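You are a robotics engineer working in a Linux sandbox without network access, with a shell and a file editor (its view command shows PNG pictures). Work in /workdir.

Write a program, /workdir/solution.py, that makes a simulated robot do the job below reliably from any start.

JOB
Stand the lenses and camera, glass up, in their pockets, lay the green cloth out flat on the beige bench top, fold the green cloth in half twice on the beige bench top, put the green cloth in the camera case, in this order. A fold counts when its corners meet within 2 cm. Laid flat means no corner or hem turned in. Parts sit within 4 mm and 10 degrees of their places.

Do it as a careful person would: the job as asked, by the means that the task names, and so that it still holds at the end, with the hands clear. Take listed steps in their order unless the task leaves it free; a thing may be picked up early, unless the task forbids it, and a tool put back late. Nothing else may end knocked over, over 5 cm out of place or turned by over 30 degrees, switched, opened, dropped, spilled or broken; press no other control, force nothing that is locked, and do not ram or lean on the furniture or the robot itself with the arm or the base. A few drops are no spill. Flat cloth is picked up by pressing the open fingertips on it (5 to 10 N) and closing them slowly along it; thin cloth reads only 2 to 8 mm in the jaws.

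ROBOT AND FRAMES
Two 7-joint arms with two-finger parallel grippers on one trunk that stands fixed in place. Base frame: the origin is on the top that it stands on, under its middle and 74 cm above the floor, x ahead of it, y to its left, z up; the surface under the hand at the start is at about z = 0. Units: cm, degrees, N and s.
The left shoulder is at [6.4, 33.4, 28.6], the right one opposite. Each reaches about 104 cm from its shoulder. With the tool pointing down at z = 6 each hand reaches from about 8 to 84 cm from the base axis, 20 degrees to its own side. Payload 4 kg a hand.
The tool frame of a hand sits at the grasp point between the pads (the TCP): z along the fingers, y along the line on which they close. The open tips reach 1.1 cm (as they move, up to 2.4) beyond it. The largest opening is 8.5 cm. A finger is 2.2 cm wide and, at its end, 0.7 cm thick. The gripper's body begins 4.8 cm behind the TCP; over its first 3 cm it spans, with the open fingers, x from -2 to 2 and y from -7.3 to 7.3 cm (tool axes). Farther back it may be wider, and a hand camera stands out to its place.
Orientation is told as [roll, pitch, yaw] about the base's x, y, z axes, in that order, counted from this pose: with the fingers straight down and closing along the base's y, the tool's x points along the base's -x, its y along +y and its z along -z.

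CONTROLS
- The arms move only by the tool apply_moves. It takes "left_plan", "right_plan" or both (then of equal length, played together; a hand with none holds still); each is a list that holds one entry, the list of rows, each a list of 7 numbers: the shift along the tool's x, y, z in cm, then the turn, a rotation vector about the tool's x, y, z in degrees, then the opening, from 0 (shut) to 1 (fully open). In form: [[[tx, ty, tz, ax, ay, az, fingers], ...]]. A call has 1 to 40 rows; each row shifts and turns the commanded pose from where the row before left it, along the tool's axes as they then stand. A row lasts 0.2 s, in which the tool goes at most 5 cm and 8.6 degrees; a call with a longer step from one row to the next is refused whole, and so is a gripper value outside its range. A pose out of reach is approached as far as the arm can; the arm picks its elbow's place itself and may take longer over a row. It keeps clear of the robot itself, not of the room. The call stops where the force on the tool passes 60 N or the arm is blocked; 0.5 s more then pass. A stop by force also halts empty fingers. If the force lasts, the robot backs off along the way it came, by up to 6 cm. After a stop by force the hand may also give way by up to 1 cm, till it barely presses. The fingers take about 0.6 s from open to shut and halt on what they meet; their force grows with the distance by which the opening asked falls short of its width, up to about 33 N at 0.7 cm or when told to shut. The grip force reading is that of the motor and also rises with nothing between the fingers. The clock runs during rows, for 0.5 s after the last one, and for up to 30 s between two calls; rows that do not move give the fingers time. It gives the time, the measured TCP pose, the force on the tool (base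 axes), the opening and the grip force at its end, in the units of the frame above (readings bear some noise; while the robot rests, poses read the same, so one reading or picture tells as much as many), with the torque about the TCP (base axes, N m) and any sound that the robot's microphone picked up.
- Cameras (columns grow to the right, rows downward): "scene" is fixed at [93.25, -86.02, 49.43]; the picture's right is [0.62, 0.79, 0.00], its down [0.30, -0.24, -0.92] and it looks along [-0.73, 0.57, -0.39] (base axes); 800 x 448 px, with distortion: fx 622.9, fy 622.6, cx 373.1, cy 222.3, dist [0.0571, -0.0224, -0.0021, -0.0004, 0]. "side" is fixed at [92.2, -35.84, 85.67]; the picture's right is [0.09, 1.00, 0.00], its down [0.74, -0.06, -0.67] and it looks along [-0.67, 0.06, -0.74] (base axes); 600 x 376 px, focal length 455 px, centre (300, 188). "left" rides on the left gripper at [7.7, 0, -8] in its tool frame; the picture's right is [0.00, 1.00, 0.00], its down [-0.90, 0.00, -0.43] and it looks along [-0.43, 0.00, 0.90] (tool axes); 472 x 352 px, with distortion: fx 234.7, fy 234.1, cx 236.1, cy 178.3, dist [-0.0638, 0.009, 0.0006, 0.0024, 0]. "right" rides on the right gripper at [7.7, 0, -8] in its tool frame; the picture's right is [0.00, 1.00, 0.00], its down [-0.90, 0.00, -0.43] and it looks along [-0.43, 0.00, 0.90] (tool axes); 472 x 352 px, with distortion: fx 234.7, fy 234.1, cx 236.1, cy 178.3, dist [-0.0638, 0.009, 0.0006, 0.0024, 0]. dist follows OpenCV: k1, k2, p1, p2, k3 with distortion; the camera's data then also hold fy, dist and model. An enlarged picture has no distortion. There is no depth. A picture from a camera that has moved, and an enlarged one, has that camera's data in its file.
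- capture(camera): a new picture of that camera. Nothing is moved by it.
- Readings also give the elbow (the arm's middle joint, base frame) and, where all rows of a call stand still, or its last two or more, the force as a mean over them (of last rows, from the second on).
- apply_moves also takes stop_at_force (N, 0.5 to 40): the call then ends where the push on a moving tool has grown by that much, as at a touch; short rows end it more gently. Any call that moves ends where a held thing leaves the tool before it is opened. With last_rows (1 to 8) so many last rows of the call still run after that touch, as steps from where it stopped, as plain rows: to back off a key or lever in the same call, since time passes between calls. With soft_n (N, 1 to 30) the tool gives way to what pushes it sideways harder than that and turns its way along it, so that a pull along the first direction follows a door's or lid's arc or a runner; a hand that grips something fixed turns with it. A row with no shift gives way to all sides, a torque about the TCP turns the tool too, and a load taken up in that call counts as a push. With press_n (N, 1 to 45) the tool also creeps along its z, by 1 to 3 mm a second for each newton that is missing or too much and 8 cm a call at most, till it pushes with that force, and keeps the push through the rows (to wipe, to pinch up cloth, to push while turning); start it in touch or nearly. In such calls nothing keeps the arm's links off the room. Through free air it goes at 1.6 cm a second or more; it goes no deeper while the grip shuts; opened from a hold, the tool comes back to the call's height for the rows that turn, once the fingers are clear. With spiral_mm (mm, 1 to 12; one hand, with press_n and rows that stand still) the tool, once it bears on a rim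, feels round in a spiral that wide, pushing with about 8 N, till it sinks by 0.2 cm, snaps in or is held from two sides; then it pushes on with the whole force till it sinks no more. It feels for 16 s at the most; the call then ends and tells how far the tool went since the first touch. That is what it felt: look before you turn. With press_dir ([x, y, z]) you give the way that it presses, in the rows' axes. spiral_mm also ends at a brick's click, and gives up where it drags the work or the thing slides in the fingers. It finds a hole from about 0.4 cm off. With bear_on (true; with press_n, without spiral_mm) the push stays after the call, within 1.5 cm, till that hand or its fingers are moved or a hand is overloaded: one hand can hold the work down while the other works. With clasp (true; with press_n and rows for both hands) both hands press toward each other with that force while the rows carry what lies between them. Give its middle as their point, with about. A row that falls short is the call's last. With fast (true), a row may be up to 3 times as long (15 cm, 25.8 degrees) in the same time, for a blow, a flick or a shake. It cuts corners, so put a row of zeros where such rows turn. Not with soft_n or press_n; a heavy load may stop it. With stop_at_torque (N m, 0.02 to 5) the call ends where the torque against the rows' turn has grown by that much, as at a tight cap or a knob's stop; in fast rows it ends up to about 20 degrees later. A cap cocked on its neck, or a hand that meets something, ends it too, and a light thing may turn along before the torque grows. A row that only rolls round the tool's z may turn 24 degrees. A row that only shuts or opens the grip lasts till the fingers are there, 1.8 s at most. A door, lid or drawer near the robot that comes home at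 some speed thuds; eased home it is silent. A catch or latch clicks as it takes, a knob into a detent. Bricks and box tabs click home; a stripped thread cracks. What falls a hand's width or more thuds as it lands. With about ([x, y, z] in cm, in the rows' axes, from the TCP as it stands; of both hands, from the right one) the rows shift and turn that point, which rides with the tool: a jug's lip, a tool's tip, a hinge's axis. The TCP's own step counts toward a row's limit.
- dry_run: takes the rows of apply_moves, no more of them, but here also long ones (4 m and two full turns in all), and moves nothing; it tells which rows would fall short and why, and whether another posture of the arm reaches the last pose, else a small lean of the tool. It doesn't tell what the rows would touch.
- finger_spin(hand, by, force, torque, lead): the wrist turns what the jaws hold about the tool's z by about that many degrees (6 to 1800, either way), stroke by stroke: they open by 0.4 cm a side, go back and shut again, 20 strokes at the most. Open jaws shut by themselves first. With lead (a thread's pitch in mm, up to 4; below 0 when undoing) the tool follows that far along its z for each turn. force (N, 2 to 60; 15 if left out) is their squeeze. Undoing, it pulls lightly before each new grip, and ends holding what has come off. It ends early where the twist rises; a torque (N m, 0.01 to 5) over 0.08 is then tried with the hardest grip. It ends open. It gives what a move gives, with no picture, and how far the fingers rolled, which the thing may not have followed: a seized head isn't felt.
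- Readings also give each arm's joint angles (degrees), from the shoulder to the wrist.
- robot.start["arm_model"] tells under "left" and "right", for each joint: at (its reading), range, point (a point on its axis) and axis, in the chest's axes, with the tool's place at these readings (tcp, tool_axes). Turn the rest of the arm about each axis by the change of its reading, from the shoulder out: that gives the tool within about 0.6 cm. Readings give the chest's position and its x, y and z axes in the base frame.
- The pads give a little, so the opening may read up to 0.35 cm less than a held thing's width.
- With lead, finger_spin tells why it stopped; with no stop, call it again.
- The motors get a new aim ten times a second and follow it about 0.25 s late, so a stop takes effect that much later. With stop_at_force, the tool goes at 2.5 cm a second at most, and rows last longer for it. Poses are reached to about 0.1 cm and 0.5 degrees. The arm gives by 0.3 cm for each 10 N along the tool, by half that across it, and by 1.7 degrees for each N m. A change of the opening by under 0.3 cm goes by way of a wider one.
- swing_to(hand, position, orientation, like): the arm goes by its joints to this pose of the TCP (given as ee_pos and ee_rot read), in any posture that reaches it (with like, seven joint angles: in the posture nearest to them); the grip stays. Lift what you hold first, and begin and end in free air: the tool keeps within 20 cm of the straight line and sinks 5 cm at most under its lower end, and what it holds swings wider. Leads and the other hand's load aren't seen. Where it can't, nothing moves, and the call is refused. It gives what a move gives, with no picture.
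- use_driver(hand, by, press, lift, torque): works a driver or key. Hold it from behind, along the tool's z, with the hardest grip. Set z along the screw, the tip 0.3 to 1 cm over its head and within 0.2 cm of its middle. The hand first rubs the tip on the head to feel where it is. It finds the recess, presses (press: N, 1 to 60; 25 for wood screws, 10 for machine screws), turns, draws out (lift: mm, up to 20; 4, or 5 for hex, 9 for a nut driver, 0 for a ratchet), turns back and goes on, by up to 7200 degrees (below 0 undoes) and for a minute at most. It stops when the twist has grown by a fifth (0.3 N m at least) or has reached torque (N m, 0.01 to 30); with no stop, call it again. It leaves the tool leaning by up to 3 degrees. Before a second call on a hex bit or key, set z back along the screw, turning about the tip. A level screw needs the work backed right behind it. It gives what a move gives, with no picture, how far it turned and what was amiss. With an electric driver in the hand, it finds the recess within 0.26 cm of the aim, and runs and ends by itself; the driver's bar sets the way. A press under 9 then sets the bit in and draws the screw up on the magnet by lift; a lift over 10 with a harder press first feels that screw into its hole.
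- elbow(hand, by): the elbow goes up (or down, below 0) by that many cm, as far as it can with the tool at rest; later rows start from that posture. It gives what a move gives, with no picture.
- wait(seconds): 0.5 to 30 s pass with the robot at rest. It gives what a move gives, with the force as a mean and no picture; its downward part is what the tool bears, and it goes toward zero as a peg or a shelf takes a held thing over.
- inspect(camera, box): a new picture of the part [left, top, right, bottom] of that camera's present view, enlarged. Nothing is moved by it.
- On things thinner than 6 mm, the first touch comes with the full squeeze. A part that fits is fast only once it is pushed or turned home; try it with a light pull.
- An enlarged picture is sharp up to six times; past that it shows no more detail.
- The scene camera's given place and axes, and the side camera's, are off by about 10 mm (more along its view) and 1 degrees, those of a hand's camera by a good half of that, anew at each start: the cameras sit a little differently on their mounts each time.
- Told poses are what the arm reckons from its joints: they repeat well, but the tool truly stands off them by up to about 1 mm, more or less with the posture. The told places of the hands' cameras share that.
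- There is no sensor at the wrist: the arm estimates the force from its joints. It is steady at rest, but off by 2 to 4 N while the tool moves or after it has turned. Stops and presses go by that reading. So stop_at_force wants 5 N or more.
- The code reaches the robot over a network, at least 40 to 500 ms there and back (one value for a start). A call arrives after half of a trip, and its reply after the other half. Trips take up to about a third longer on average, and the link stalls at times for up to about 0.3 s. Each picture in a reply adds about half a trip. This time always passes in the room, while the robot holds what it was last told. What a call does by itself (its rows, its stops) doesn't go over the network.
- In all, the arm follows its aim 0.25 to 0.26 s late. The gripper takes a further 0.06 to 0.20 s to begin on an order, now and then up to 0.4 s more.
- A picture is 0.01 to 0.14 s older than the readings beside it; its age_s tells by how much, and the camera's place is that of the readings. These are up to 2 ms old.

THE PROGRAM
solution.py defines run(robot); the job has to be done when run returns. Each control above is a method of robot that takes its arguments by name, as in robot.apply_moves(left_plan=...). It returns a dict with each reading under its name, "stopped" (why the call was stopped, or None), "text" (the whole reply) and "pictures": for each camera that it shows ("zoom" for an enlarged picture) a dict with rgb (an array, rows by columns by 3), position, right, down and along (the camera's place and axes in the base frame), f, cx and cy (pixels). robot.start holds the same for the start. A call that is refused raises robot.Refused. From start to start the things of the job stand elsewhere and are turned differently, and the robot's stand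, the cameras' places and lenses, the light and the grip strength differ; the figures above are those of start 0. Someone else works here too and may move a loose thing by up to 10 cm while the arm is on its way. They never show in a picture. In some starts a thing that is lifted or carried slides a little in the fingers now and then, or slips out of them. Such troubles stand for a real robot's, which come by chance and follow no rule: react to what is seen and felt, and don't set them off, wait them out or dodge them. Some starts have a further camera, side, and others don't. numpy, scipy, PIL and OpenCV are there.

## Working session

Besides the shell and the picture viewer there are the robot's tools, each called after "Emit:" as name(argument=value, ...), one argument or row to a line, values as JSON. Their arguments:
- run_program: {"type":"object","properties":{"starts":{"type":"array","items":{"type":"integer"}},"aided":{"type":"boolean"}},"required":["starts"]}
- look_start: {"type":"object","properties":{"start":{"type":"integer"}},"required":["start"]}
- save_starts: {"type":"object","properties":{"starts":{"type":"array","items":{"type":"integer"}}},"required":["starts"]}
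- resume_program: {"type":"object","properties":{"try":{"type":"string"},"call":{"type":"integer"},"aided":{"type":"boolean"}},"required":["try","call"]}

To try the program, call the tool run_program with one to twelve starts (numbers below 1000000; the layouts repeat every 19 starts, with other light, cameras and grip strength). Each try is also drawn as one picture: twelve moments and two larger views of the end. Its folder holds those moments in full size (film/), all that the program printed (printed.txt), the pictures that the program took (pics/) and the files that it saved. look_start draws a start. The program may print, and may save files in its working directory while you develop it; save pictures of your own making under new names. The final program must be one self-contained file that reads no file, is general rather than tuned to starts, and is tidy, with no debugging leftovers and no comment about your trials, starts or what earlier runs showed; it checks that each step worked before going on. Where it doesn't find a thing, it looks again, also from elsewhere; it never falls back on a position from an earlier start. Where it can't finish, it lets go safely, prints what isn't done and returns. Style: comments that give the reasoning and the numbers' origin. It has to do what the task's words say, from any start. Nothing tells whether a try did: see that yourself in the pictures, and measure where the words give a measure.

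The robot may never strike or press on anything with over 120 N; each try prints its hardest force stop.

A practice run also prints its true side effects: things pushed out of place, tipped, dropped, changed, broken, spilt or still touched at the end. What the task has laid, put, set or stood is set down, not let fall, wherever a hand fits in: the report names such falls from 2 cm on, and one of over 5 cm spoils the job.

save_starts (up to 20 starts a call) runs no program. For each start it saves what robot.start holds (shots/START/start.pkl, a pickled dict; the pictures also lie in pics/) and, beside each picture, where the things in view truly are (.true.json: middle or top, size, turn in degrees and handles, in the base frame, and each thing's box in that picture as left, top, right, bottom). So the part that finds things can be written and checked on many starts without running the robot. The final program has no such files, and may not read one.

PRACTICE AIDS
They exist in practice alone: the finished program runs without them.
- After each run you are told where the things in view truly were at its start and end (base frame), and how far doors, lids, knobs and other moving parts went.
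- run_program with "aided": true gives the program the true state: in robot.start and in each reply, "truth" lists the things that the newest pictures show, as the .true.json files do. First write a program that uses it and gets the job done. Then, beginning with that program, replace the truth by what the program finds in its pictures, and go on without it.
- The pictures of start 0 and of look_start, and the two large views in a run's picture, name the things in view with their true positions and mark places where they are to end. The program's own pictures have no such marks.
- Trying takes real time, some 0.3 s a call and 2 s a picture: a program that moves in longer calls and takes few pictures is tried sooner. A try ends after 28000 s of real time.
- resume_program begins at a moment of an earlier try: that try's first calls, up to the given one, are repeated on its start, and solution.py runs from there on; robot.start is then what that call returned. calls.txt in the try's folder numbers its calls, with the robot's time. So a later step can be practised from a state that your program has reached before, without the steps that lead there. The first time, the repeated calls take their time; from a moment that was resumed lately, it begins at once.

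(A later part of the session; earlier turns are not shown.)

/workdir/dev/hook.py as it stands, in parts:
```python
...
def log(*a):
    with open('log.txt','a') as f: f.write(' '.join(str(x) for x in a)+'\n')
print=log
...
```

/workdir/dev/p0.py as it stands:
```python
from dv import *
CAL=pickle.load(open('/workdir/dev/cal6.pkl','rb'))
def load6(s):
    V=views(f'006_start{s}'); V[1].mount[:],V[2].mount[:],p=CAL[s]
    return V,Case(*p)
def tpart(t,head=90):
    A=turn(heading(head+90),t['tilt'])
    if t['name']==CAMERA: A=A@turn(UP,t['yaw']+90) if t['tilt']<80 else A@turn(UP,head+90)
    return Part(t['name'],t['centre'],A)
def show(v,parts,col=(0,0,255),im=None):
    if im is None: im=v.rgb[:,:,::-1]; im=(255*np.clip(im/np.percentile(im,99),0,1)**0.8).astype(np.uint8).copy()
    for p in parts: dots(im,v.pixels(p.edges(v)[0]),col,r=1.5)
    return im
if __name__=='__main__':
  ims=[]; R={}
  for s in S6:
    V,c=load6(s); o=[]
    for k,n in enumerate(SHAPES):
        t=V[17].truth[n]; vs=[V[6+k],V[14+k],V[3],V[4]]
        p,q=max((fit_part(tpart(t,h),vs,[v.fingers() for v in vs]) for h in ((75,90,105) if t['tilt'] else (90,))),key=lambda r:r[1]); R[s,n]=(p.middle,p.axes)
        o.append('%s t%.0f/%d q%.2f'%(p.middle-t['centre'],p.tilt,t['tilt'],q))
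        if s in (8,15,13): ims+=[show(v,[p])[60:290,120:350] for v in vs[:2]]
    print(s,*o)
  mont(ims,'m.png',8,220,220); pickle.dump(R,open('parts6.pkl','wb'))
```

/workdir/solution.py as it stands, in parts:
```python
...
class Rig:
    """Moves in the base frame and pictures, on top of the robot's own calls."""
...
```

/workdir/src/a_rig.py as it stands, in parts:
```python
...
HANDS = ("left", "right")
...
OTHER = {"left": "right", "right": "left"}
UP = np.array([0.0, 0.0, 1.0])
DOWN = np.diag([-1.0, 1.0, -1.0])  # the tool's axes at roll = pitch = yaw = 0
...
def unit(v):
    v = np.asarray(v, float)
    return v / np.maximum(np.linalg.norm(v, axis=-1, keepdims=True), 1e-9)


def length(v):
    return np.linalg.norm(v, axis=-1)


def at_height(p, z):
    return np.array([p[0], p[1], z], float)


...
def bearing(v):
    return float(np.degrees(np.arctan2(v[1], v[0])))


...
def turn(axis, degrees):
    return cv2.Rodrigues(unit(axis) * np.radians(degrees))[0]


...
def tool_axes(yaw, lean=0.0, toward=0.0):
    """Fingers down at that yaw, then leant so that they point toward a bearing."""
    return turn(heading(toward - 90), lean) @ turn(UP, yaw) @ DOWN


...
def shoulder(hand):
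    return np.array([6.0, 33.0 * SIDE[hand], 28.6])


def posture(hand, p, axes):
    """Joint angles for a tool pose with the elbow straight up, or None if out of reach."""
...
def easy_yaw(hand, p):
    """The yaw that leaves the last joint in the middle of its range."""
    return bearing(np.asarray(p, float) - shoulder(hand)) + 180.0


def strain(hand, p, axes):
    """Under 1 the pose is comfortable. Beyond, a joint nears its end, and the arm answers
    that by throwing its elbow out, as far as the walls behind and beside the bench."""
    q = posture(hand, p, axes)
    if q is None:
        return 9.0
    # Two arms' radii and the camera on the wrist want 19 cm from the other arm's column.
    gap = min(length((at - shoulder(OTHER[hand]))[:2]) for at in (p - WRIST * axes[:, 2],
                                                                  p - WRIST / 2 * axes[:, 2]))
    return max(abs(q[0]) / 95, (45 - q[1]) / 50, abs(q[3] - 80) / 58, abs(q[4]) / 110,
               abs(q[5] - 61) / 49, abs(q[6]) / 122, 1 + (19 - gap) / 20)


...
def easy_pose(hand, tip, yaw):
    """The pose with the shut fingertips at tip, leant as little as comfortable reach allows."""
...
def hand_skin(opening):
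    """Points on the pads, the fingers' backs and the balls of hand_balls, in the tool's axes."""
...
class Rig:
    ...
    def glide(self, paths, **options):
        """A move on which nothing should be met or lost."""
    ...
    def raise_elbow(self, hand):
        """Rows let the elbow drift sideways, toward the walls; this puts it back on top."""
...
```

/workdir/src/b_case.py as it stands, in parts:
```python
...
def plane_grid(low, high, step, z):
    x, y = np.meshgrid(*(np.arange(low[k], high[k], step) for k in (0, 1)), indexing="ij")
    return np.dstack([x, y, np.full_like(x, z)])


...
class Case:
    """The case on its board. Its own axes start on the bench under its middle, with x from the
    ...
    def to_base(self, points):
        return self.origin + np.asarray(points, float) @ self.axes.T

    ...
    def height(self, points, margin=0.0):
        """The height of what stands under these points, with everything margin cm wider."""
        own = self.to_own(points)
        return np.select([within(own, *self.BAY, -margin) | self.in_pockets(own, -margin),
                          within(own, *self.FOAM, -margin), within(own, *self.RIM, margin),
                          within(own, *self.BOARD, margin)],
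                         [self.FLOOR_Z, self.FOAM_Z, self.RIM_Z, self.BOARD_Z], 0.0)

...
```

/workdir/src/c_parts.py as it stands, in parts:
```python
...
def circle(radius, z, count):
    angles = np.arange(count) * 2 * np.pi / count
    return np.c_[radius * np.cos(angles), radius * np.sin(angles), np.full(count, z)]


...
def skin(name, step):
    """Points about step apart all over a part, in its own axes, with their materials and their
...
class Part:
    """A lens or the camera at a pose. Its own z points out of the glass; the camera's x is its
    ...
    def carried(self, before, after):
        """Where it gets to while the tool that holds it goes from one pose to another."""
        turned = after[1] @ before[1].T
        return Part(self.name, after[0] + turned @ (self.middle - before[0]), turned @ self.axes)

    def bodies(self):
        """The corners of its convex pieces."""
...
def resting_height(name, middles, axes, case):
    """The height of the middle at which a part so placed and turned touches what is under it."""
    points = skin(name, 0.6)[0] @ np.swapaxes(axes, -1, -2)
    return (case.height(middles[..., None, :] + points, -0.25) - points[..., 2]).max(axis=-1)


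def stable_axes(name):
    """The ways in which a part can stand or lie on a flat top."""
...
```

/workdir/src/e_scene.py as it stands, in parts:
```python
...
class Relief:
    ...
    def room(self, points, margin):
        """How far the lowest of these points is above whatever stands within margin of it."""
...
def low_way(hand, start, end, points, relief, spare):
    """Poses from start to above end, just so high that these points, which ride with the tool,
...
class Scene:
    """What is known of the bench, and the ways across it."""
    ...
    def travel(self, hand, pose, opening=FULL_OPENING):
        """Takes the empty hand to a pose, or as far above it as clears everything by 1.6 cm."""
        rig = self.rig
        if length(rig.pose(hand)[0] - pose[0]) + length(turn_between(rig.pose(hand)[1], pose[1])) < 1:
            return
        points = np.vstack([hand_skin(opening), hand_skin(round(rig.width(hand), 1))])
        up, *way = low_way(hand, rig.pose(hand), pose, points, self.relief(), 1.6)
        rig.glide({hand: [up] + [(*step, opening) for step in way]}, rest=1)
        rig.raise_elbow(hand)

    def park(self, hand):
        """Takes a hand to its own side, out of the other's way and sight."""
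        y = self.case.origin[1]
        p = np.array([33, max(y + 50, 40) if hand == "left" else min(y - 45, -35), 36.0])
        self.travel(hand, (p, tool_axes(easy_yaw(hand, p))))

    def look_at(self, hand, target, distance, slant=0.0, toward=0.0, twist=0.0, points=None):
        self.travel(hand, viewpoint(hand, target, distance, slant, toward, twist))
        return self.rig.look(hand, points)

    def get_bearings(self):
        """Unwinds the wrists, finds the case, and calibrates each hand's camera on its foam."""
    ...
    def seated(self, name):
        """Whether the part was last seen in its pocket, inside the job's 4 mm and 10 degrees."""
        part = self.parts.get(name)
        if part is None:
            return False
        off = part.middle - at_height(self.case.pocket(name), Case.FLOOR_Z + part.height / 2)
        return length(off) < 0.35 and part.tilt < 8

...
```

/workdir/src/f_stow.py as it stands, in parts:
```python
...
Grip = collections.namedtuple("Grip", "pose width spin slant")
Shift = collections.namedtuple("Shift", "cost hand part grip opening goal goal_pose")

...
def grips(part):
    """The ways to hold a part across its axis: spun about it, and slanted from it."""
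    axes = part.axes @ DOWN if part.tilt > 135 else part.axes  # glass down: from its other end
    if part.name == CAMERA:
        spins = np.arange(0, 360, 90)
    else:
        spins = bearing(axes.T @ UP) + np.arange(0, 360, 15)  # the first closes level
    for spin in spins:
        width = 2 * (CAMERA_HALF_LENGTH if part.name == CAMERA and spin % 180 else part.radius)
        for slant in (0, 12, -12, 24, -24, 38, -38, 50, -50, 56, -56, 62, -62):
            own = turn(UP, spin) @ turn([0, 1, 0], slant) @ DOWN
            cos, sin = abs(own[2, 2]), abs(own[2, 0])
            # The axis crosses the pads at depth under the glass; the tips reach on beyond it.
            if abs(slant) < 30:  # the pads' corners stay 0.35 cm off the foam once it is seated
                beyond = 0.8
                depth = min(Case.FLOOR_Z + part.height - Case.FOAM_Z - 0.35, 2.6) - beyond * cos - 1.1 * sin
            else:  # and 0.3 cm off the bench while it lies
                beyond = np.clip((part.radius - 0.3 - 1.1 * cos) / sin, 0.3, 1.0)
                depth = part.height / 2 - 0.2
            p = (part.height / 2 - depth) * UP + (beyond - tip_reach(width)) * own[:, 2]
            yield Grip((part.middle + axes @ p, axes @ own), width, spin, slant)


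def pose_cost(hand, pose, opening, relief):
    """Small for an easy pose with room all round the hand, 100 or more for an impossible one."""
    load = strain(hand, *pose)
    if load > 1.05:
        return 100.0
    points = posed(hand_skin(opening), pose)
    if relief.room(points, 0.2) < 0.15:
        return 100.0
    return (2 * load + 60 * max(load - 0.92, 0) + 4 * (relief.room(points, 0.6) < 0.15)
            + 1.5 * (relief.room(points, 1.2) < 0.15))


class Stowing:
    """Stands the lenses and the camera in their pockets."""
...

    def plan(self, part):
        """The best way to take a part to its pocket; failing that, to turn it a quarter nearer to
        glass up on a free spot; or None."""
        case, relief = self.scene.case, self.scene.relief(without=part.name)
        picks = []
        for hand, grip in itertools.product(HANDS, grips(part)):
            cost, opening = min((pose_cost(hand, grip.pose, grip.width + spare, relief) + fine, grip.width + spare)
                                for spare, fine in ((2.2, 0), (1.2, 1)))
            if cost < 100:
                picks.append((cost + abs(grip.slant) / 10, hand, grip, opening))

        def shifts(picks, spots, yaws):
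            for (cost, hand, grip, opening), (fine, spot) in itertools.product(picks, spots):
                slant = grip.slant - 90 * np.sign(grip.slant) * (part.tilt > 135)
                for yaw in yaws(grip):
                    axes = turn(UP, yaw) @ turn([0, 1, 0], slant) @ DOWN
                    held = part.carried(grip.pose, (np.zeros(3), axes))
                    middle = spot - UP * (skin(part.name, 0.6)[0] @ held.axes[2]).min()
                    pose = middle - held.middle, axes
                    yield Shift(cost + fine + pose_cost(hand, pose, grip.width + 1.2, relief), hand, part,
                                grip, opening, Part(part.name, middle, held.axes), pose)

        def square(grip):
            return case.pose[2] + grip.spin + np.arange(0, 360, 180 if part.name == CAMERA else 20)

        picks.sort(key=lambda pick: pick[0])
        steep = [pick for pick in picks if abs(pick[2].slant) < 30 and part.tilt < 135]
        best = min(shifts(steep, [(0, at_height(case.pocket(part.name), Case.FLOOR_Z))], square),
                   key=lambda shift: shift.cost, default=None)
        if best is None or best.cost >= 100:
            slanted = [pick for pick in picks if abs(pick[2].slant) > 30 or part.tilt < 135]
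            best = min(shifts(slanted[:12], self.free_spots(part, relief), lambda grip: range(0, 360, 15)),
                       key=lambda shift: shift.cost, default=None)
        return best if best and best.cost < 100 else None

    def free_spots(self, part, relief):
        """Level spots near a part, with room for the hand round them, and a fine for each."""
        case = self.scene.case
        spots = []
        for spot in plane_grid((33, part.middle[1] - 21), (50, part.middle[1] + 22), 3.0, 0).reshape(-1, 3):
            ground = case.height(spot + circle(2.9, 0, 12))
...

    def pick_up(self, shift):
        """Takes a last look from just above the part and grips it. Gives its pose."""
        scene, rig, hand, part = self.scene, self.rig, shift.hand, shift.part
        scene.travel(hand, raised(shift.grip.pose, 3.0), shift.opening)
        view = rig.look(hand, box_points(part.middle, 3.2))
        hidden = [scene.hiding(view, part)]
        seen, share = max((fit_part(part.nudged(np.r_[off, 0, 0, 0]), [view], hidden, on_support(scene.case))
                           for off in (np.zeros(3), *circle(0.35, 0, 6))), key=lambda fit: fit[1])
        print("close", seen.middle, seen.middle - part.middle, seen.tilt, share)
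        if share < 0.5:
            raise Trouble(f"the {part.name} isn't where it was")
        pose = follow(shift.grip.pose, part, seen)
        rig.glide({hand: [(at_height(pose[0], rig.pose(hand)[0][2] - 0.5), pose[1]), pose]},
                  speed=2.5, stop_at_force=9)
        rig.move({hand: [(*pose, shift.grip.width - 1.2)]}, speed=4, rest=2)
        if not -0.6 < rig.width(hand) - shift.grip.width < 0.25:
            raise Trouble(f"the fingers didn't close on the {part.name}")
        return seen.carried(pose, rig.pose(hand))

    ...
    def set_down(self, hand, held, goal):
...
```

```bash
cd /workdir && python3 - <<'E'
s=open('src/a_rig.py').read()
s=s.replace('''def strain(hand, p, axes):
    """Under 1 the pose is comfortable. Beyond, a joint nears its end, and the arm answers
    that by throwing its elbow out, as far as the walls behind and beside the bench."""
    q = posture(hand, p, axes)
    if q is None:
        return 9.0
''','''def strain(hand, p, axes, bent_back=False):
    """Under 1 the pose is comfortable. Beyond, a joint nears its end, and the arm answers
    that by throwing its elbow out, as far as the walls behind and beside the bench. The wrist is
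    bent_back if the tool got there by tipping outward in the arm's own plane."""
    q = posture(hand, p, axes)
    if q is None:
        return 9.0
    if bent_back:
        q[4:] = 0, 61, 0  # as good as mid-range
''')
open('src/a_rig.py','w').write(s)
s=open('src/f_stow.py').read()
s=s.replace('''    axes = part.axes @ DOWN if part.tilt > 135 else part.axes  # glass down: from its other end
''','').replace("bearing(axes.T @ UP) + np","bearing(part.axes[2]) + np").replace("(0, 12, -12, 24, -24, 38, -38, 50, -50, 56, -56, 62, -62)","(0, 12, -12, 24, -24, 50, 56, 62, 90, -90, 145)").replace("yield Grip((part.middle + axes @ p, axes @ own)","yield Grip((part.to_base(p), part.axes @ own)")
s=s.replace('''def pose_cost(hand, pose, opening, relief):''','''def pose_cost(hand, pose, opening, relief, bent_back=False):''').replace("load = strain(hand, *pose)","load = strain(hand, *pose, bent_back)")
a=s.index('    def plan(self'); b=s.index('    def pick_up')
s=s[:a]+'''    def plan(self, part):
        """The best way to take a part to its pocket; failing that, to put it on a free spot in a
        handier pose; or None."""
        case, relief = self.scene.case, self.scene.relief(without=part.name)
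        picks = []
        for hand, grip in itertools.product(HANDS, grips(part)):
            cost, opening = min((pose_cost(hand, grip.pose, grip.width + spare, relief) + fine, grip.width + spare)
                                for spare, fine in ((2.2, 0), (1.2, 1)))
            if cost < 100:
                picks.append((cost + abs(grip.slant) / 8, hand, grip, opening))
        picks.sort(key=lambda pick: pick[0])

        def shift(pick, spot, yaw, pitch):
            cost, hand, grip, opening = pick
            axes = turn(UP, yaw) @ turn([0, 1, 0], pitch) @ DOWN
            held = part.carried(grip.pose, (np.zeros(3), axes))
            goal = Part(part.name, spot - UP * (skin(part.name, 0.6)[0] @ held.axes[2]).min(), held.axes)
            pose = goal.middle - held.middle, axes
            cost += pose_cost(hand, pose, grip.width + 1.2, relief, pitch > 30) + length(spot - part.middle) / 15
            # One that has to lie is handiest with its glass away from the robot.
            cost += (goal.tilt > 45) * (30 - 10 * goal.axis[0])
            return Shift(cost, hand, part, grip, opening, goal, pose, pitch > 30)

        pocket = at_height(case.pocket(part.name), Case.FLOOR_Z)
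        shifts = [shift(pick, pocket, case.pose[2] + pick[2].spin + yaw, pick[2].slant)
                  for pick in picks if abs(pick[2].slant) < 30
                  for yaw in range(0, 360, 180 if part.name == CAMERA else 20)]
        if all(option.cost >= 100 for option in shifts):
            shifts = [shift(pick, spot, easy_yaw(pick[1], spot) + yaw, pitch)
                      for spot in self.free_spots(relief) for pick in picks[:10]
                      for pitch in pick[2].slant - np.array([-90, 0, 90]) if -30 < pitch < 65
                      for yaw in ((0,) if pitch > 30 else (-90, -45, 0, 45, 90))]
        return min((option for option in shifts if option.cost < 100), key=lambda option: option.cost,
                   default=None)

    def free_spots(self, relief):
        """Level spots in and beside the case, with room for the hand round them."""
        case = self.scene.case
        for spot in case.to_base(plane_grid((-3, -21), (13, 34), 3.0, 0).reshape(-1, 3)):
            ground = case.height(spot + circle(2.9, 0, 12))
            spot[2] = ground.max()
            if np.ptp(ground) == 0 and relief.room(spot[None], 4.6) > -1.0 and spot[0] < 50:
                yield spot

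    def carry_out(self, shift):
        scene, rig, hand = self.scene, self.rig, shift.hand
        print("shift", shift.part.name, hand, shift.cost, shift.grip.slant, shift.opening, shift.goal.middle)
        scene.park(OTHER[hand])
        held = self.pick_up(shift)
        del scene.parts[held.name]
        p, axes = before = rig.pose(hand)
        points = np.vstack([hand_skin(shift.grip.width), (np.vstack(held.bodies()) - p) @ axes])
        upright = shift.goal_pose[0], tool_axes(easy_yaw(hand, shift.goal.middle))
        # Carried low, it falls little and stays near if it slips.
        way = [before]
        for pose in [upright] * shift.bent_back + [shift.goal_pose]:
            way += low_way(hand, way[-1], pose, points, scene.relief(), 1.2)
        rig.glide({hand: way[1:]}, speed=12, rest=1)
        rig.raise_elbow(hand)
        self.set_down(hand, held.carried(before, rig.pose(hand)), shift.goal)

'''+s[b:]
s=s.replace('"cost hand part grip opening goal goal_pose"','"cost hand part grip opening goal goal_pose bent_back"').replace('pose, pitch > 30)\n','pose, bool(pitch > 30))\n')
open('src/f_stow.py','w').write(s)
s=open('src/e_scene.py').read()
s=s.replace('''        up, *way = low_way(hand, rig.pose(hand), pose, points, self.relief(), 1.6)
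        rig.glide({hand: [up] + [(*step, opening) for step in way]}, rest=1)
''','''        relief = self.relief()
        p, axes = rig.pose(hand)
        way = [(p, axes)]
        if axes[2, 0] > 0.5 and axes[:, 2] @ unit(at_height(p - shoulder(hand), 0)) > 0.6:
            # A wrist that is bent back comes forward the way it went.
            way += low_way(hand, way[0], easy_pose(hand, p, easy_yaw(hand, p)), points, relief, 1.6)
        way += low_way(hand, way[-1], pose, points, relief, 1.6)
        rig.glide({hand: way[1:2] + [(*step, opening) for step in way[2:]]}, rest=1)
''')
open('src/e_scene.py','w').write(s)
E
cd dev; export OMP_NUM_THREADS=1; python3 p3.py 4 6 8 3 & python3 p3.py 9 15 18 12; wait; python3 - <<'E'
from p3 import *
rng=np.random.default_rng(1)
for k in range(14):
    cy=(-9,21)[k%2]; sc=Scene(None); sc.case=Case(36.5,cy,0); n=list(SHAPES)[k//2%4]; A=stable_axes(n); a=A[1] if k<2 else A[rng.integers(len(A))]
    m=np.array([rng.uniform(32,48),cy+rng.uniform(-8,8),0]) if k%3 else np.array([rng.uniform(15,50),cy+rng.uniform(15,30),0]); m[2]=resting_height(n,m,a,sc.case)
    sc.parts={n:Part(n,m,a)}; o=[]; t=time.time()
    for i in range(5):
        x=Stowing(sc).plan(sc.parts[n])
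        if not x: break
        sc.parts[n]=x.goal; o.append('%s c%.0f b%d %s'%(x.hand[0],x.cost,x.grip.slant,x.goal.axis))
        if sc.seated(n): break
    print(n[:3],cy,m,a[:,2],*o,sc.seated(n),'%.0fs'%(time.time()-t))
E
```

```text
9 sil l c7 b-12 s0.82| gol l c7 b-24 s0.77| bla l c15 b50 s1.64[ 48.5 -21. ] z[ 0.61 -0.47 -0.64]| bla r c4 b0 s0.75| blu l c10 b-24 s0.98| True 4s
4 sil l c5 b0 s0.73| bla l c4 b0 s0.71| blu r c4 b0 s0.80| gol r c11 b62 s1.64[36.5 27. ] z[ 0.45  0.76 -0.47]| gol r c5 b0 s0.77| True 5s
15 gol r c5 b0 s0.79| sil l c11 b50 s1.64[45.5  3. ] z[ 0.55 -0.54 -0.64]| sil l c4 b0 s0.73| blu l c4 b0 s0.64| bla l c11 b50 s1.64[45.5  0. ] z[ 0.52 -0.56 -0.64]| bla l c4 b0 s0.71| True 6s
6 sil l c5 b0 s0.73| blu l c4 b0 s0.64| bla l c11 b50 s1.64[45.5  0. ] z[ 0.52 -0.56 -0.64]| bla l c4 b0 s0.71| gol r c11 b62 s1.64[36.5 27. ] z[ 0.45  0.76 -0.47]| gol r c5 b0 s0.77| True 6s
18 sil l c6 b-12 s0.79| gol r c6 b12 s0.79| blu l c9 b-24 s0.84| bla l c15 b50 s1.64[ 48.5 -21. ] z[ 0.61 -0.47 -0.64]| bla r c4 b0 s0.75| True 4s
8 sil l c6 b-12 s0.80| bla r c6 b12 s0.88| gol r c5 b12 s0.74| blu l c15 b50 s1.64[ 48.5 -21. ] z[ 0.61 -0.47 -0.64]| blu r c8 b-12 s0.81| True 4s
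12 sil l c6 b-12 s0.74| bla r c6 b12 s0.88| gol l c7 b-24 s0.83| blu l c8 b-24 s0.83| True 3s
3 sil l c7 b-12 s0.73| bla l c6 b-12 s0.83| gol r c5 b12 s0.74| blu l c8 b-24 s0.83| True 3s
sil -9 [32.91 20.26  1.9 ] [ 0.  0. -1.] r c45 b145 [ 0.71  0.7  -0.  ] l c10 b50 [-0. -0.  1.] l c4 b0 [ 0. -0.  1.] True 1s
sil 21 [34.31 28.18  3.2 ] [ 0.  0. -1.] r c46 b145 [ 0.59  0.81 -0.  ] l c12 b50 [0. 0. 1.] r c4 b0 [-0.  0.  1.] True 1s
bla -9 [38.77 -3.76  2.75] [0.87 0.5  0.  ] l c9 b50 [-0. -0.  1.] l c4 b0 [ 0. -0.  1.] True 1s
bla 21 [29.32 44.24  1.87] [0.5  0.87 0.  ] l c15 b50 [-0.  0.  1.] r c4 b0 [0. 0. 1.] True 1s
gol -9 [44.06 -8.39  3.4 ] [ 0.  0. -1.] False 0s
gol 21 [37.28 25.61  3.4 ] [0. 0. 1.] r c4 b0 [0. 0. 1.] True 0s
blu -9 [30.87  8.01  2.9 ] [ 0.  0. -1.] r c45 b145 [ 0.71  0.7  -0.  ] l c10 b50 [-0.  0.  1.] r c4 b0 [-0.  0.  1.] True 1s
blu 21 [38.45 16.26  3.4 ] [0.87 0.5  0.  ] l c13 b50 [0. 0. 1.] r c7 b-12 [0. 0. 1.] True 1s
sil -9 [ 44.01 -12.51   3.1 ] [-0.87  0.5   0.  ] r c11 b50 [ 0. -0.  1.] l c5 b0 [ 0. -0.  1.] True 1s
sil 21 [31.98 50.71  1.8 ] [0.87 0.5  0.  ] l c14 b50 [0. 0. 1.] r c4 b0 [0. 0. 1.] True 1s
bla -9 [43.6  -8.34  2.75] [-0.5  -0.87  0.  ] l c9 b50 [ 0. -0.  1.] l c4 b0 [0. 0. 1.] True 1s
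bla 21 [36.43 15.57  2.75] [ 0.87 -0.5   0.  ] r c9 b50 [0. 0. 1.] r c4 b0 [0. 0. 1.] True 1s
gol -9 [33.06  7.74  2.05] [0.5  0.87 0.  ] l c11 b50 [0. 0. 1.] l c4 b0 [0. 0. 1.] True 1s
gol 21 [41.98 25.43  2.45] [ 0.87 -0.5   0.  ] r c11 b56 [0. 0. 1.] r c4 b0 [0. 0. 1.] True 1s
```

```bash
cd /workdir && cat > dev/exp5.py <<'E'

def run(robot):
    import traceback
    try:
        rig=Rig(robot); scene=Scene(rig); scene.get_bearings(); Stowing(scene).run()
        log('DONE',{n:bool(scene.seated(n)) for n in SHAPES})
        scene.park('right'); scene.look_at('left',scene.case.to_base([0,10,0]),45)
        for n in (*SHAPES,'camera case'): log('TRUE',n,_TR[n]['centre'],_TR[n]['yaw'],_TR[n]['tilt'])
    except Exception: log('EXC',traceback.format_exc())
E
cat src/*.py dev/hook.py dev/exp5.py > solution.py; python3 -m pyflakes solution.py 2>/dev/null | head; python3 -c "import solution"
```

```text
(no output)
```

Emit:
run_program(
  starts=[22,23,25,27,28,31,13,34,37,26,29,33],
  aided=true,
)

```text
start 22: the program ran to its end; ended at 919 s after 420 calls; force stops 0; side effects: none; picture: runs/009_start22/film.png
truly, at the start (base frame, cm): silver lens middle [53.9, 49.9, 1.9], turned -162.0 degrees; black lens middle [36.7, 40.5, 3.6], turned -156.0 degrees; gold lens middle [31.6, 35.6, 3.0], turned 71.0 degrees; blue camera middle [42.8, 44.6, 2.4], turned -61.0 degrees; green cloth middle [23.2, -37.6, 2.0], its own corners [[19.7, -47.1, 0.1], [14.1, -37.3, 0.2], [32.0, -37.2, 0.1], [25.2, -44.0, 0.1]], 22% lying open; beige bench top top [16.5, 10.5, 0.0], turned 90.0 degrees; camera case top [39.9, 21.0, 1.3], turned 90.0 degrees; camera kit board middle [36.5, 25.5, 0.5], turned 90.0 degrees; camera case middle [36.5, 21.0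, 2.2], turned 90.0 degrees
truly, at the end (base frame, cm): silver lens middle [26.7, 8.7, 3.6], turned 153.0 degrees; black lens middle [26.6, 14.3, 4.4], turned -118.0 degrees; gold lens middle [26.4, 19.8, 3.8], turned -163.0 degrees; blue camera middle [26.1, 25.2, 3.7], turned -88.0 degrees; green cloth middle [23.2, -37.6, 2.0], its own corners [[19.7, -47.1, 0.1], [14.1, -37.3, 0.2], [32.0, -37.2, 0.1], [25.2, -44.0, 0.1]], 22% lying open; beige bench top top [16.5, 10.5, 0.0], turned 90.0 degrees; camera case top [41.4, 17.5, 1.3], turned 92.0 degrees; camera kit board middle [36.5, 25.5, 0.5], turned 90.0 degrees; camera case middle [38.0, 17.4, 2.2], turned 92.0 degrees

start 23: the program ran to its end; ended at 1156 s after 509 calls; force stops 0; side effects: none; picture: runs/009_start23/film.png
truly, at the start (base frame, cm): silver lens middle [51.7, 13.4, 2.4], turned 142.0 degrees; black lens middle [29.2, 6.0, 3.6], turned -3.0 degrees; gold lens middle [33.8, 15.3, 1.1], turned -179.0 degrees; blue camera middle [26.1, 21.8, 2.0], turned -97.0 degrees; green cloth middle [26.1, -71.9, 1.7], its own corners [[26.2, -82.3, 0.1], [17.0, -76.5, 0.1], [33.8, -69.0, 0.1], [29.9, -76.2, 0.2]], 22% lying open; beige bench top top [16.5, -19.5, 0.0], turned 90.0 degrees; camera case top [39.9, -9.0, 1.3], turned 90.0 degrees; camera kit board middle [36.5, -4.5, 0.5], turned 90.0 degrees; camera case middle [36.5, -9.0, 2.2], turned 90.0 degrees
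truly, at the end (base frame, cm): silver lens middle [18.5, -16.8, 3.6], turned 141.0 degrees; black lens middle [19.5, -11.3, 4.4], turned 0.0 degrees; gold lens middle [20.7, -6.0, 3.8], turned -136.0 degrees; blue camera middle [21.7, -0.6, 3.7], turned -101.0 degrees; green cloth middle [26.1, -71.9, 1.7], its own corners [[26.2, -82.3, 0.1], [17.0, -76.5, 0.1], [33.8, -69.0, 0.1], [29.9, -76.2, 0.2]], 22% lying open; beige bench top top [16.5, -19.5, 0.0], turned 90.0 degrees; camera case top [34.8, -11.5, 1.3], turned 79.0 degrees; camera kit board middle [36.5, -4.5, 0.5], turned 90.0 degrees; camera case middle [31.5, -10.9, 2.2], turned 79.0 degrees

start 25: the program ran to its end; ended at 1081 s after 432 calls; force stops 0; side effects: none; picture: runs/009_start25/film.png
truly, at the start (base frame, cm): silver lens middle [44.6, 14.4, 1.9], turned 19.0 degrees; black lens middle [51.6, 14.8, 1.4], turned -175.0 degrees; gold lens middle [33.3, 14.7, 1.1], turned -179.0 degrees; blue camera middle [55.5, 5.9, 2.0], turned 180.0 degrees; green cloth middle [28.1, -74.6, 1.9], its own corners [[26.9, -81.3, 0.1], [18.8, -74.3, 0.1], [39.7, -71.5, 0.1], [30.5, -81.5, 0.2]], 22% lying open; beige bench top top [16.5, -19.5, 0.0], turned 90.0 degrees; camera case top [39.9, -9.0, 1.3], turned 90.0 degrees; camera kit board middle [36.5, -4.5, 0.5], turned 90.0 degrees; camera case middle [36.5, -9.0, 2.2], turned 90.0 degrees
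truly, at the end (base frame, cm): silver lens middle [18.1, -15.5, 3.6], turned -4.0 degrees; black lens middle [18.4, -10.0, 4.4], turned 134.0 degrees; gold lens middle [18.6, -4.4, 3.8], turned 172.0 degrees; blue camera middle [19.1, 1.1, 3.7], turned 87.0 degrees; green cloth middle [28.1, -74.6, 1.9], its own corners [[26.9, -81.3, 0.1], [18.8, -74.3, 0.1], [39.7, -71.5, 0.1], [30.5, -81.5, 0.2]], 22% lying open; beige bench top top [16.5, -19.5, 0.0], turned 90.0 degrees; camera case top [33.5, -8.0, 1.3], turned 87.0 degrees; camera case middle [30.1, -7.8, 2.2], turned 87.0 degrees; camera kit board middle [36.5, -4.5, 0.5], turned 90.0 degrees

start 27: the program ran to its end; ended at 693 s after 292 calls; force stops 0; side effects: none; picture: runs/009_start27/film.png
truly, at the start (base frame, cm): silver lens middle [35.2, 43.5, 2.4], turned -64.0 degrees; black lens middle [25.1, 37.3, 3.6], turned 90.0 degrees; gold lens middle [32.8, 35.4, 3.0], turned 102.0 degrees; blue camera middle [42.6, 45.4, 1.5], turned -87.0 degrees; green cloth middle [22.5, -44.7, 1.7], its own corners [[17.2, -51.1, 0.1], [12.2, -42.0, 0.1], [34.4, -44.4, 0.1], [21.1, -51.2, 2.8]], 24% lying open; beige bench top top [16.5, 10.5, 0.0], turned 90.0 degrees; camera case top [39.9, 21.0, 1.3], turned 90.0 degrees; camera case middle [36.5, 21.0, 2.2], turned 90.0 degrees; camera kit board middle [36.5, 25.5, 0.5], turned 90.0 degrees
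truly, at the end (base frame, cm): silver lens middle [25.6, 9.6, 3.6], turned -130.0 degrees; black lens middle [25.4, 15.2, 4.4], turned 77.0 degrees; gold lens middle [25.3, 20.6, 3.8], turned -119.0 degrees; blue camera middle [25.2, 26.1, 3.7], turned 91.0 degrees; green cloth middle [22.5, -44.7, 1.7], its own corners [[17.2, -51.1, 0.1], [12.2, -42.0, 0.1], [34.4, -44.4, 0.1], [21.1, -51.2, 2.8]], 24% lying open; beige bench top top [16.5, 10.5, 0.0], turned 90.0 degrees; camera case top [40.4, 18.3, 1.3], turned 92.0 degrees; camera kit board middle [36.5, 25.5, 0.5], turned 90.0 degrees; camera case middle [37.0, 18.2, 2.2], turned 92.0 degrees

start 28: the program ran to its end; ended at 1142 s after 461 calls; force stops 0; side effects: none; picture: runs/009_start28/film.png
truly, at the start (base frame, cm): silver lens middle [40.1, 47.8, 1.9], turned 0.0 degrees; black lens middle [35.3, 44.7, 1.4], turned 0.0 degrees; gold lens middle [36.4, 54.1, 2.1], turned 20.0 degrees; blue camera middle [55.5, 36.3, 2.4], turned -109.0 degrees; green cloth middle [24.8, -38.3, 1.6], its own corners [[21.4, -46.1, 0.1], [14.0, -38.5, 1.0], [39.0, -30.8, 0.1], [25.1, -45.9, 0.3]], 28% lying open; beige bench top top [16.5, 10.5, 0.0], turned 90.0 degrees; camera case top [39.9, 21.0, 1.3], turned 90.0 degrees; camera kit board middle [36.5, 25.5, 0.5], turned 90.0 degrees; camera case middle [36.5, 21.0, 2.2], turned 90.0 degrees
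truly, at the end (base frame, cm): silver lens middle [24.9, 6.5, 3.6], turned -98.0 degrees; black lens middle [25.3, 12.1, 4.4], turned -45.0 degrees; gold lens middle [25.7, 17.6, 3.8], turned -39.0 degrees; blue camera middle [26.1, 23.1, 3.7], turned 87.0 degrees; green cloth middle [24.8, -38.3, 1.6], its own corners [[21.4, -46.1, 0.1], [14.0, -38.5, 1.0], [39.0, -30.8, 0.1], [25.1, -45.9, 0.3]], 28% lying open; beige bench top top [16.5, 10.5, 0.0], turned 90.0 degrees; camera case top [40.5, 13.7, 1.3], turned 86.0 degrees; camera kit board middle [36.5, 25.5, 0.5], turned 90.0 degrees; camera case middle [37.1, 14.0, 2.2], turned 86.0 degrees

start 31: the program ran to its end; ended at 470 s after 210 calls; force stops 0; side effects: none; picture: runs/009_start31/film.png
truly, at the start (base frame, cm): silver lens middle [54.5, 43.1, 1.9], turned 120.0 degrees; black lens middle [25.1, 37.3, 3.6], turned 90.0 degrees; gold lens middle [35.1, 43.8, 2.1], turned -87.0 degrees; blue camera middle [42.2, 43.6, 2.5], turned -40.0 degrees; green cloth middle [28.9, -43.8, 1.8], its own corners [[25.2, -51.5, 0.1], [18.7, -43.2, 0.5], [36.4, -43.7, 1.6], [31.0, -51.4, 0.1]], 22% lying open; beige bench top top [16.5, 10.5, 0.0], turned 90.0 degrees; camera case top [39.9, 21.0, 1.3], turned 90.0 degrees; camera kit board middle [36.5, 25.5, 0.5], turned 90.0 degrees; camera case middle [36.5, 21.0, 2.2], turned 90.0 degrees
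truly, at the end (base frame, cm): silver lens middle [25.1, 11.6, 3.6], turned 64.0 degrees; black lens middle [25.0, 17.2, 4.4], turned 84.0 degrees; gold lens middle [24.9, 22.7, 3.8], turned -74.0 degrees; blue camera middle [24.9, 28.2, 3.7], turned -89.0 degrees; green cloth middle [28.9, -43.8, 1.8], its own corners [[25.2, -51.5, 0.1], [18.7, -43.2, 0.5], [36.4, -43.7, 1.6], [31.0, -51.4, 0.1]], 22% lying open; beige bench top top [16.5, 10.5, 0.0], turned 90.0 degrees; camera case top [40.0, 20.1, 1.3], turned 91.0 degrees; camera kit board middle [36.5, 25.5, 0.5], turned 90.0 degrees; camera case middle [36.6, 20.1, 2.2], turned 91.0 degrees

start 13: the program ran to its end; ended at 1350 s after 465 calls; force stops 0; side effects: none; picture: runs/009_start13/film.png
truly, at the start (base frame, cm): silver lens middle [43.8, 13.5, 2.4], turned 6.0 degrees; black lens middle [47.2, 5.7, 3.6], turned 176.0 degrees; gold lens middle [51.5, 10.7, 3.0], turned 46.0 degrees; blue camera middle [29.3, 22.9, 2.0], turned -13.0 degrees; green cloth middle [28.2, -78.8, 2.0], its own corners [[24.3, -89.9, 0.1], [18.5, -78.2, 0.2], [39.1, -76.5, 1.3], [33.1, -85.4, 0.3]], 20% lying open; beige bench top top [16.5, -19.5, 0.0], turned 90.0 degrees; camera case top [39.9, -9.0, 1.3], turned 90.0 degrees; camera kit board middle [36.5, -4.5, 0.5], turned 90.0 degrees; camera case middle [36.5, -9.0, 2.2], turned 90.0 degrees
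truly, at the end (base frame, cm): silver lens middle [17.9, -15.7, 3.6], turned 156.0 degrees; black lens middle [19.0, -10.2, 4.4], turned 164.0 degrees; gold lens middle [20.0, -4.7, 3.8], turned 24.0 degrees; blue camera middle [21.0, 0.7, 3.7], turned 79.0 degrees; green cloth middle [28.2, -78.8, 2.0], its own corners [[24.3, -89.9, 0.1], [18.5, -78.2, 0.2], [39.1, -76.5, 1.3], [33.1, -85.4, 0.3]], 20% lying open; beige bench top top [16.5, -19.5, 0.0], turned 90.0 degrees; camera case top [34.2, -10.3, 1.3], turned 79.0 degrees; camera kit board middle [36.5, -4.5, 0.5], turned 90.0 degrees; camera case middle [30.9, -9.7, 2.2], turned 79.0 degrees

start 34: the program ran to its end; ended at 402 s after 138 calls; force stops 0; side effects: none; picture: runs/009_start34/film.png
truly, at the start (base frame, cm): silver lens middle [40.5, 16.1, 1.8], turned -5.0 degrees; black lens middle [48.2, 15.6, 1.4], turned 178.0 degrees; gold lens middle [31.3, 18.9, 2.1], turned -9.0 degrees; blue camera middle [47.0, 6.6, 2.9], turned -83.0 degrees; green cloth middle [24.3, -77.2, 1.7], its own corners [[18.1, -83.1, 0.1], [13.9, -72.8, 0.4], [39.1, -76.5, 0.3], [22.7, -84.1, 0.9]], 24% lying open; camera case top [39.9, -9.0, 1.3], turned 90.0 degrees; camera kit board middle [36.5, -4.5, 0.5], turned 90.0 degrees; camera case middle [36.5, -9.0, 2.2], turned 90.0 degrees
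truly, at the end (base frame, cm): silver lens middle [23.5, -16.6, 3.6], turned -144.0 degrees; black lens middle [23.7, -11.0, 4.4], turned 149.0 degrees; gold lens middle [24.0, -5.6, 3.8], turned -22.0 degrees; blue camera middle [24.1, 0.3, 4.0], turned -92.0 degrees; green cloth middle [24.3, -77.2, 1.7], its own corners [[18.1, -83.1, 0.1], [13.9, -72.8, 0.4], [39.1, -76.5, 0.3], [22.7, -84.1, 0.9]], 24% lying open; beige bench top top [16.5, -19.5, 0.0], turned 90.0 degrees; camera case top [38.8, -8.9, 1.3], turned 88.0 degrees; camera kit board middle [36.5, -4.5, 0.5], turned 90.0 degrees; camera case middle [35.4, -8.7, 2.2], turned 88.0 degrees

start 37: the program ran to its end; ended at 528 s after 212 calls; force stops 0; side effects: none; picture: runs/009_start37/film.png
truly, at the start (base frame, cm): silver lens middle [40.3, 37.3, 2.8], turned 90.0 degrees; black lens middle [46.7, 45.3, 1.4], turned -180.0 degrees; gold lens middle [35.1, 37.3, 3.0], turned 41.0 degrees; blue camera middle [24.5, 47.5, 2.0], turned -60.0 degrees; green cloth middle [18.5, -43.6, 1.7], its own corners [[18.5, -52.7, 0.1], [9.2, -46.3, 0.4], [28.7, -39.9, 0.1], [20.5, -50.8, 0.1]], 25% lying open; camera case top [39.9, 21.0, 1.3], turned 90.0 degrees; camera kit board middle [36.5, 25.5, 0.5], turned 90.0 degrees; camera case middle [36.5, 21.0, 2.2], turned 90.0 degrees
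truly, at the end (base frame, cm): silver lens middle [25.1, 10.6, 3.6], turned 37.0 degrees; black lens middle [25.2, 16.2, 4.4], turned 156.0 degrees; gold lens middle [25.1, 21.7, 3.8], turned 123.0 degrees; blue camera middle [25.2, 27.3, 3.7], turned -90.0 degrees; green cloth middle [18.5, -43.6, 1.7], its own corners [[18.5, -52.7, 0.1], [9.2, -46.3, 0.4], [28.7, -39.9, 0.1], [20.5, -50.8, 0.1]], 25% lying open; beige bench top top [16.5, 10.5, 0.0], turned 90.0 degrees; camera case top [40.2, 18.9, 1.3], turned 90.0 degrees; camera kit board middle [36.5, 25.5, 0.5], turned 90.0 degrees; camera case middle [36.8, 18.9, 2.2], turned 90.0 degrees

start 26: the program ran to its end; ended at 1081 s after 415 calls; force stops 0; side effects: none; picture: runs/009_start26/film.png
truly, at the start (base frame, cm): silver lens middle [48.7, 40.1, 2.8], turned -154.0 degrees; black lens middle [21.4, 36.6, 3.6], turned -179.0 degrees; gold lens middle [40.2, 41.5, 3.0], turned -92.0 degrees; blue camera middle [35.6, 39.5, 2.9], turned -159.0 degrees; green cloth middle [28.6, -42.7, 1.8], its own corners [[27.4, -50.4, 0.1], [19.2, -44.1, 0.3], [39.7, -37.8, 0.1], [30.5, -50.1, 0.2]], 26% lying open; beige bench top top [16.5, 10.5, 0.0], turned 90.0 degrees; camera case top [39.9, 21.0, 1.3], turned 90.0 degrees; camera kit board middle [36.5, 25.5, 0.5], turned 90.0 degrees; camera case middle [36.5, 21.0, 2.2], turned 90.0 degrees
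truly, at the end (base frame, cm): silver lens middle [26.2, 3.7, 3.6], turned -153.0 degrees; black lens middle [28.1, 9.0, 4.4], turned 177.0 degrees; gold lens middle [30.0, 14.2, 3.8], turned 157.0 degrees; blue camera middle [32.0, 19.2, 3.7], turned -110.0 degrees; green cloth middle [28.6, -42.7, 1.8], its own corners [[27.4, -50.4, 0.1], [19.2, -44.1, 0.3], [39.7, -37.8, 0.1], [30.5, -50.1, 0.2]], 26% lying open; beige bench top top [16.5, 10.5, 0.0], turned 90.0 degrees; camera case top [43.2, 6.3, 1.3], turned 70.0 degrees; camera case middle [40.0, 7.5, 2.2], turned 70.0 degrees; camera kit board middle [36.5, 25.5, 0.5], turned 90.0 degrees

start 29: the program ran to its end; ended at 1452 s after 504 calls; force stops 0; side effects: none; picture: runs/009_start29/film.png
truly, at the start (base frame, cm): silver lens middle [47.6, 13.6, 2.4], turned -94.0 degrees; black lens middle [38.4, 7.1, 3.6], turned 174.0 degrees; gold lens middle [52.4, 10.8, 3.0], turned -122.0 degrees; blue camera middle [33.6, 14.6, 2.4], turned -169.0 degrees; green cloth middle [24.9, -75.2, 1.8], its own corners [[23.6, -84.9, 0.1], [15.5, -78.7, 0.1], [34.7, -73.0, 0.1], [26.4, -82.2, 0.2]], 24% lying open; beige bench top top [16.5, -19.5, 0.0], turned 90.0 degrees; camera case top [39.9, -9.0, 1.3], turned 90.0 degrees; camera kit board middle [36.5, -4.5, 0.5], turned 90.0 degrees; camera case middle [36.5, -9.0, 2.2], turned 90.0 degrees
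truly, at the end (base frame, cm): silver lens middle [22.2, -17.0, 3.6], turned -66.0 degrees; black lens middle [22.8, -11.4, 4.4], turned 157.0 degrees; gold lens middle [23.4, -5.9, 3.8], turned -99.0 degrees; blue camera middle [23.9, -0.3, 3.7], turned -96.0 degrees; green cloth middle [24.9, -75.2, 1.8], its own corners [[23.6, -84.9, 0.1], [15.5, -78.7, 0.1], [34.7, -73.0, 0.1], [26.4, -82.2, 0.2]], 24% lying open; beige bench top top [16.5, -19.5, 0.0], turned 90.0 degrees; camera case top [38.0, -10.2, 1.3], turned 84.0 degrees; camera kit board middle [36.6, -4.5, 0.5], turned 90.0 degrees; camera case middle [34.6, -9.8, 2.2], turned 84.0 degrees

start 33: the program ran to its end; ended at 381 s after 133 calls; force stops 0; side effects: none; picture: runs/009_start33/film.png
truly, at the start (base frame, cm): silver lens middle [37.6, 44.4, 1.9], turned 56.0 degrees; black lens middle [35.5, 51.7, 2.7], turned -39.0 degrees; gold lens middle [55.9, 33.6, 2.1], turned -158.0 degrees; blue camera middle [29.3, 36.7, 2.9], turned -99.0 degrees; green cloth middle [22.5, -39.7, 1.8], its own corners [[22.8, -47.0, 0.1], [13.5, -44.0, 0.1], [30.1, -31.0, 0.1], [26.9, -45.6, 0.2]], 24% lying open; beige bench top top [16.5, 10.5, 0.0], turned 90.0 degrees; camera case top [39.9, 21.0, 1.3], turned 90.0 degrees; camera case middle [36.5, 21.0, 2.2], turned 90.0 degrees; camera kit board middle [36.5, 25.5, 0.5], turned 90.0 degrees
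truly, at the end (base frame, cm): silver lens middle [25.0, 11.4, 3.6], turned -16.0 degrees; black lens middle [25.1, 17.0, 4.4], turned -132.0 degrees; gold lens middle [25.3, 22.5, 3.8], turned 112.0 degrees; blue camera middle [25.5, 28.0, 3.7], turned 90.0 degrees; green cloth middle [22.5, -39.7, 1.8], its own corners [[22.8, -47.0, 0.1], [13.5, -44.0, 0.1], [30.1, -31.0, 0.1], [26.9, -45.6, 0.2]], 24% lying open; beige bench top top [16.5, 10.5, 0.0], turned 90.0 degrees; camera case top [40.2, 19.3, 1.3], turned 89.0 degrees; camera case middle [36.8, 19.4, 2.2], turned 89.0 degrees; camera kit board middle [36.5, 25.5, 0.5], turned 90.0 degrees
```

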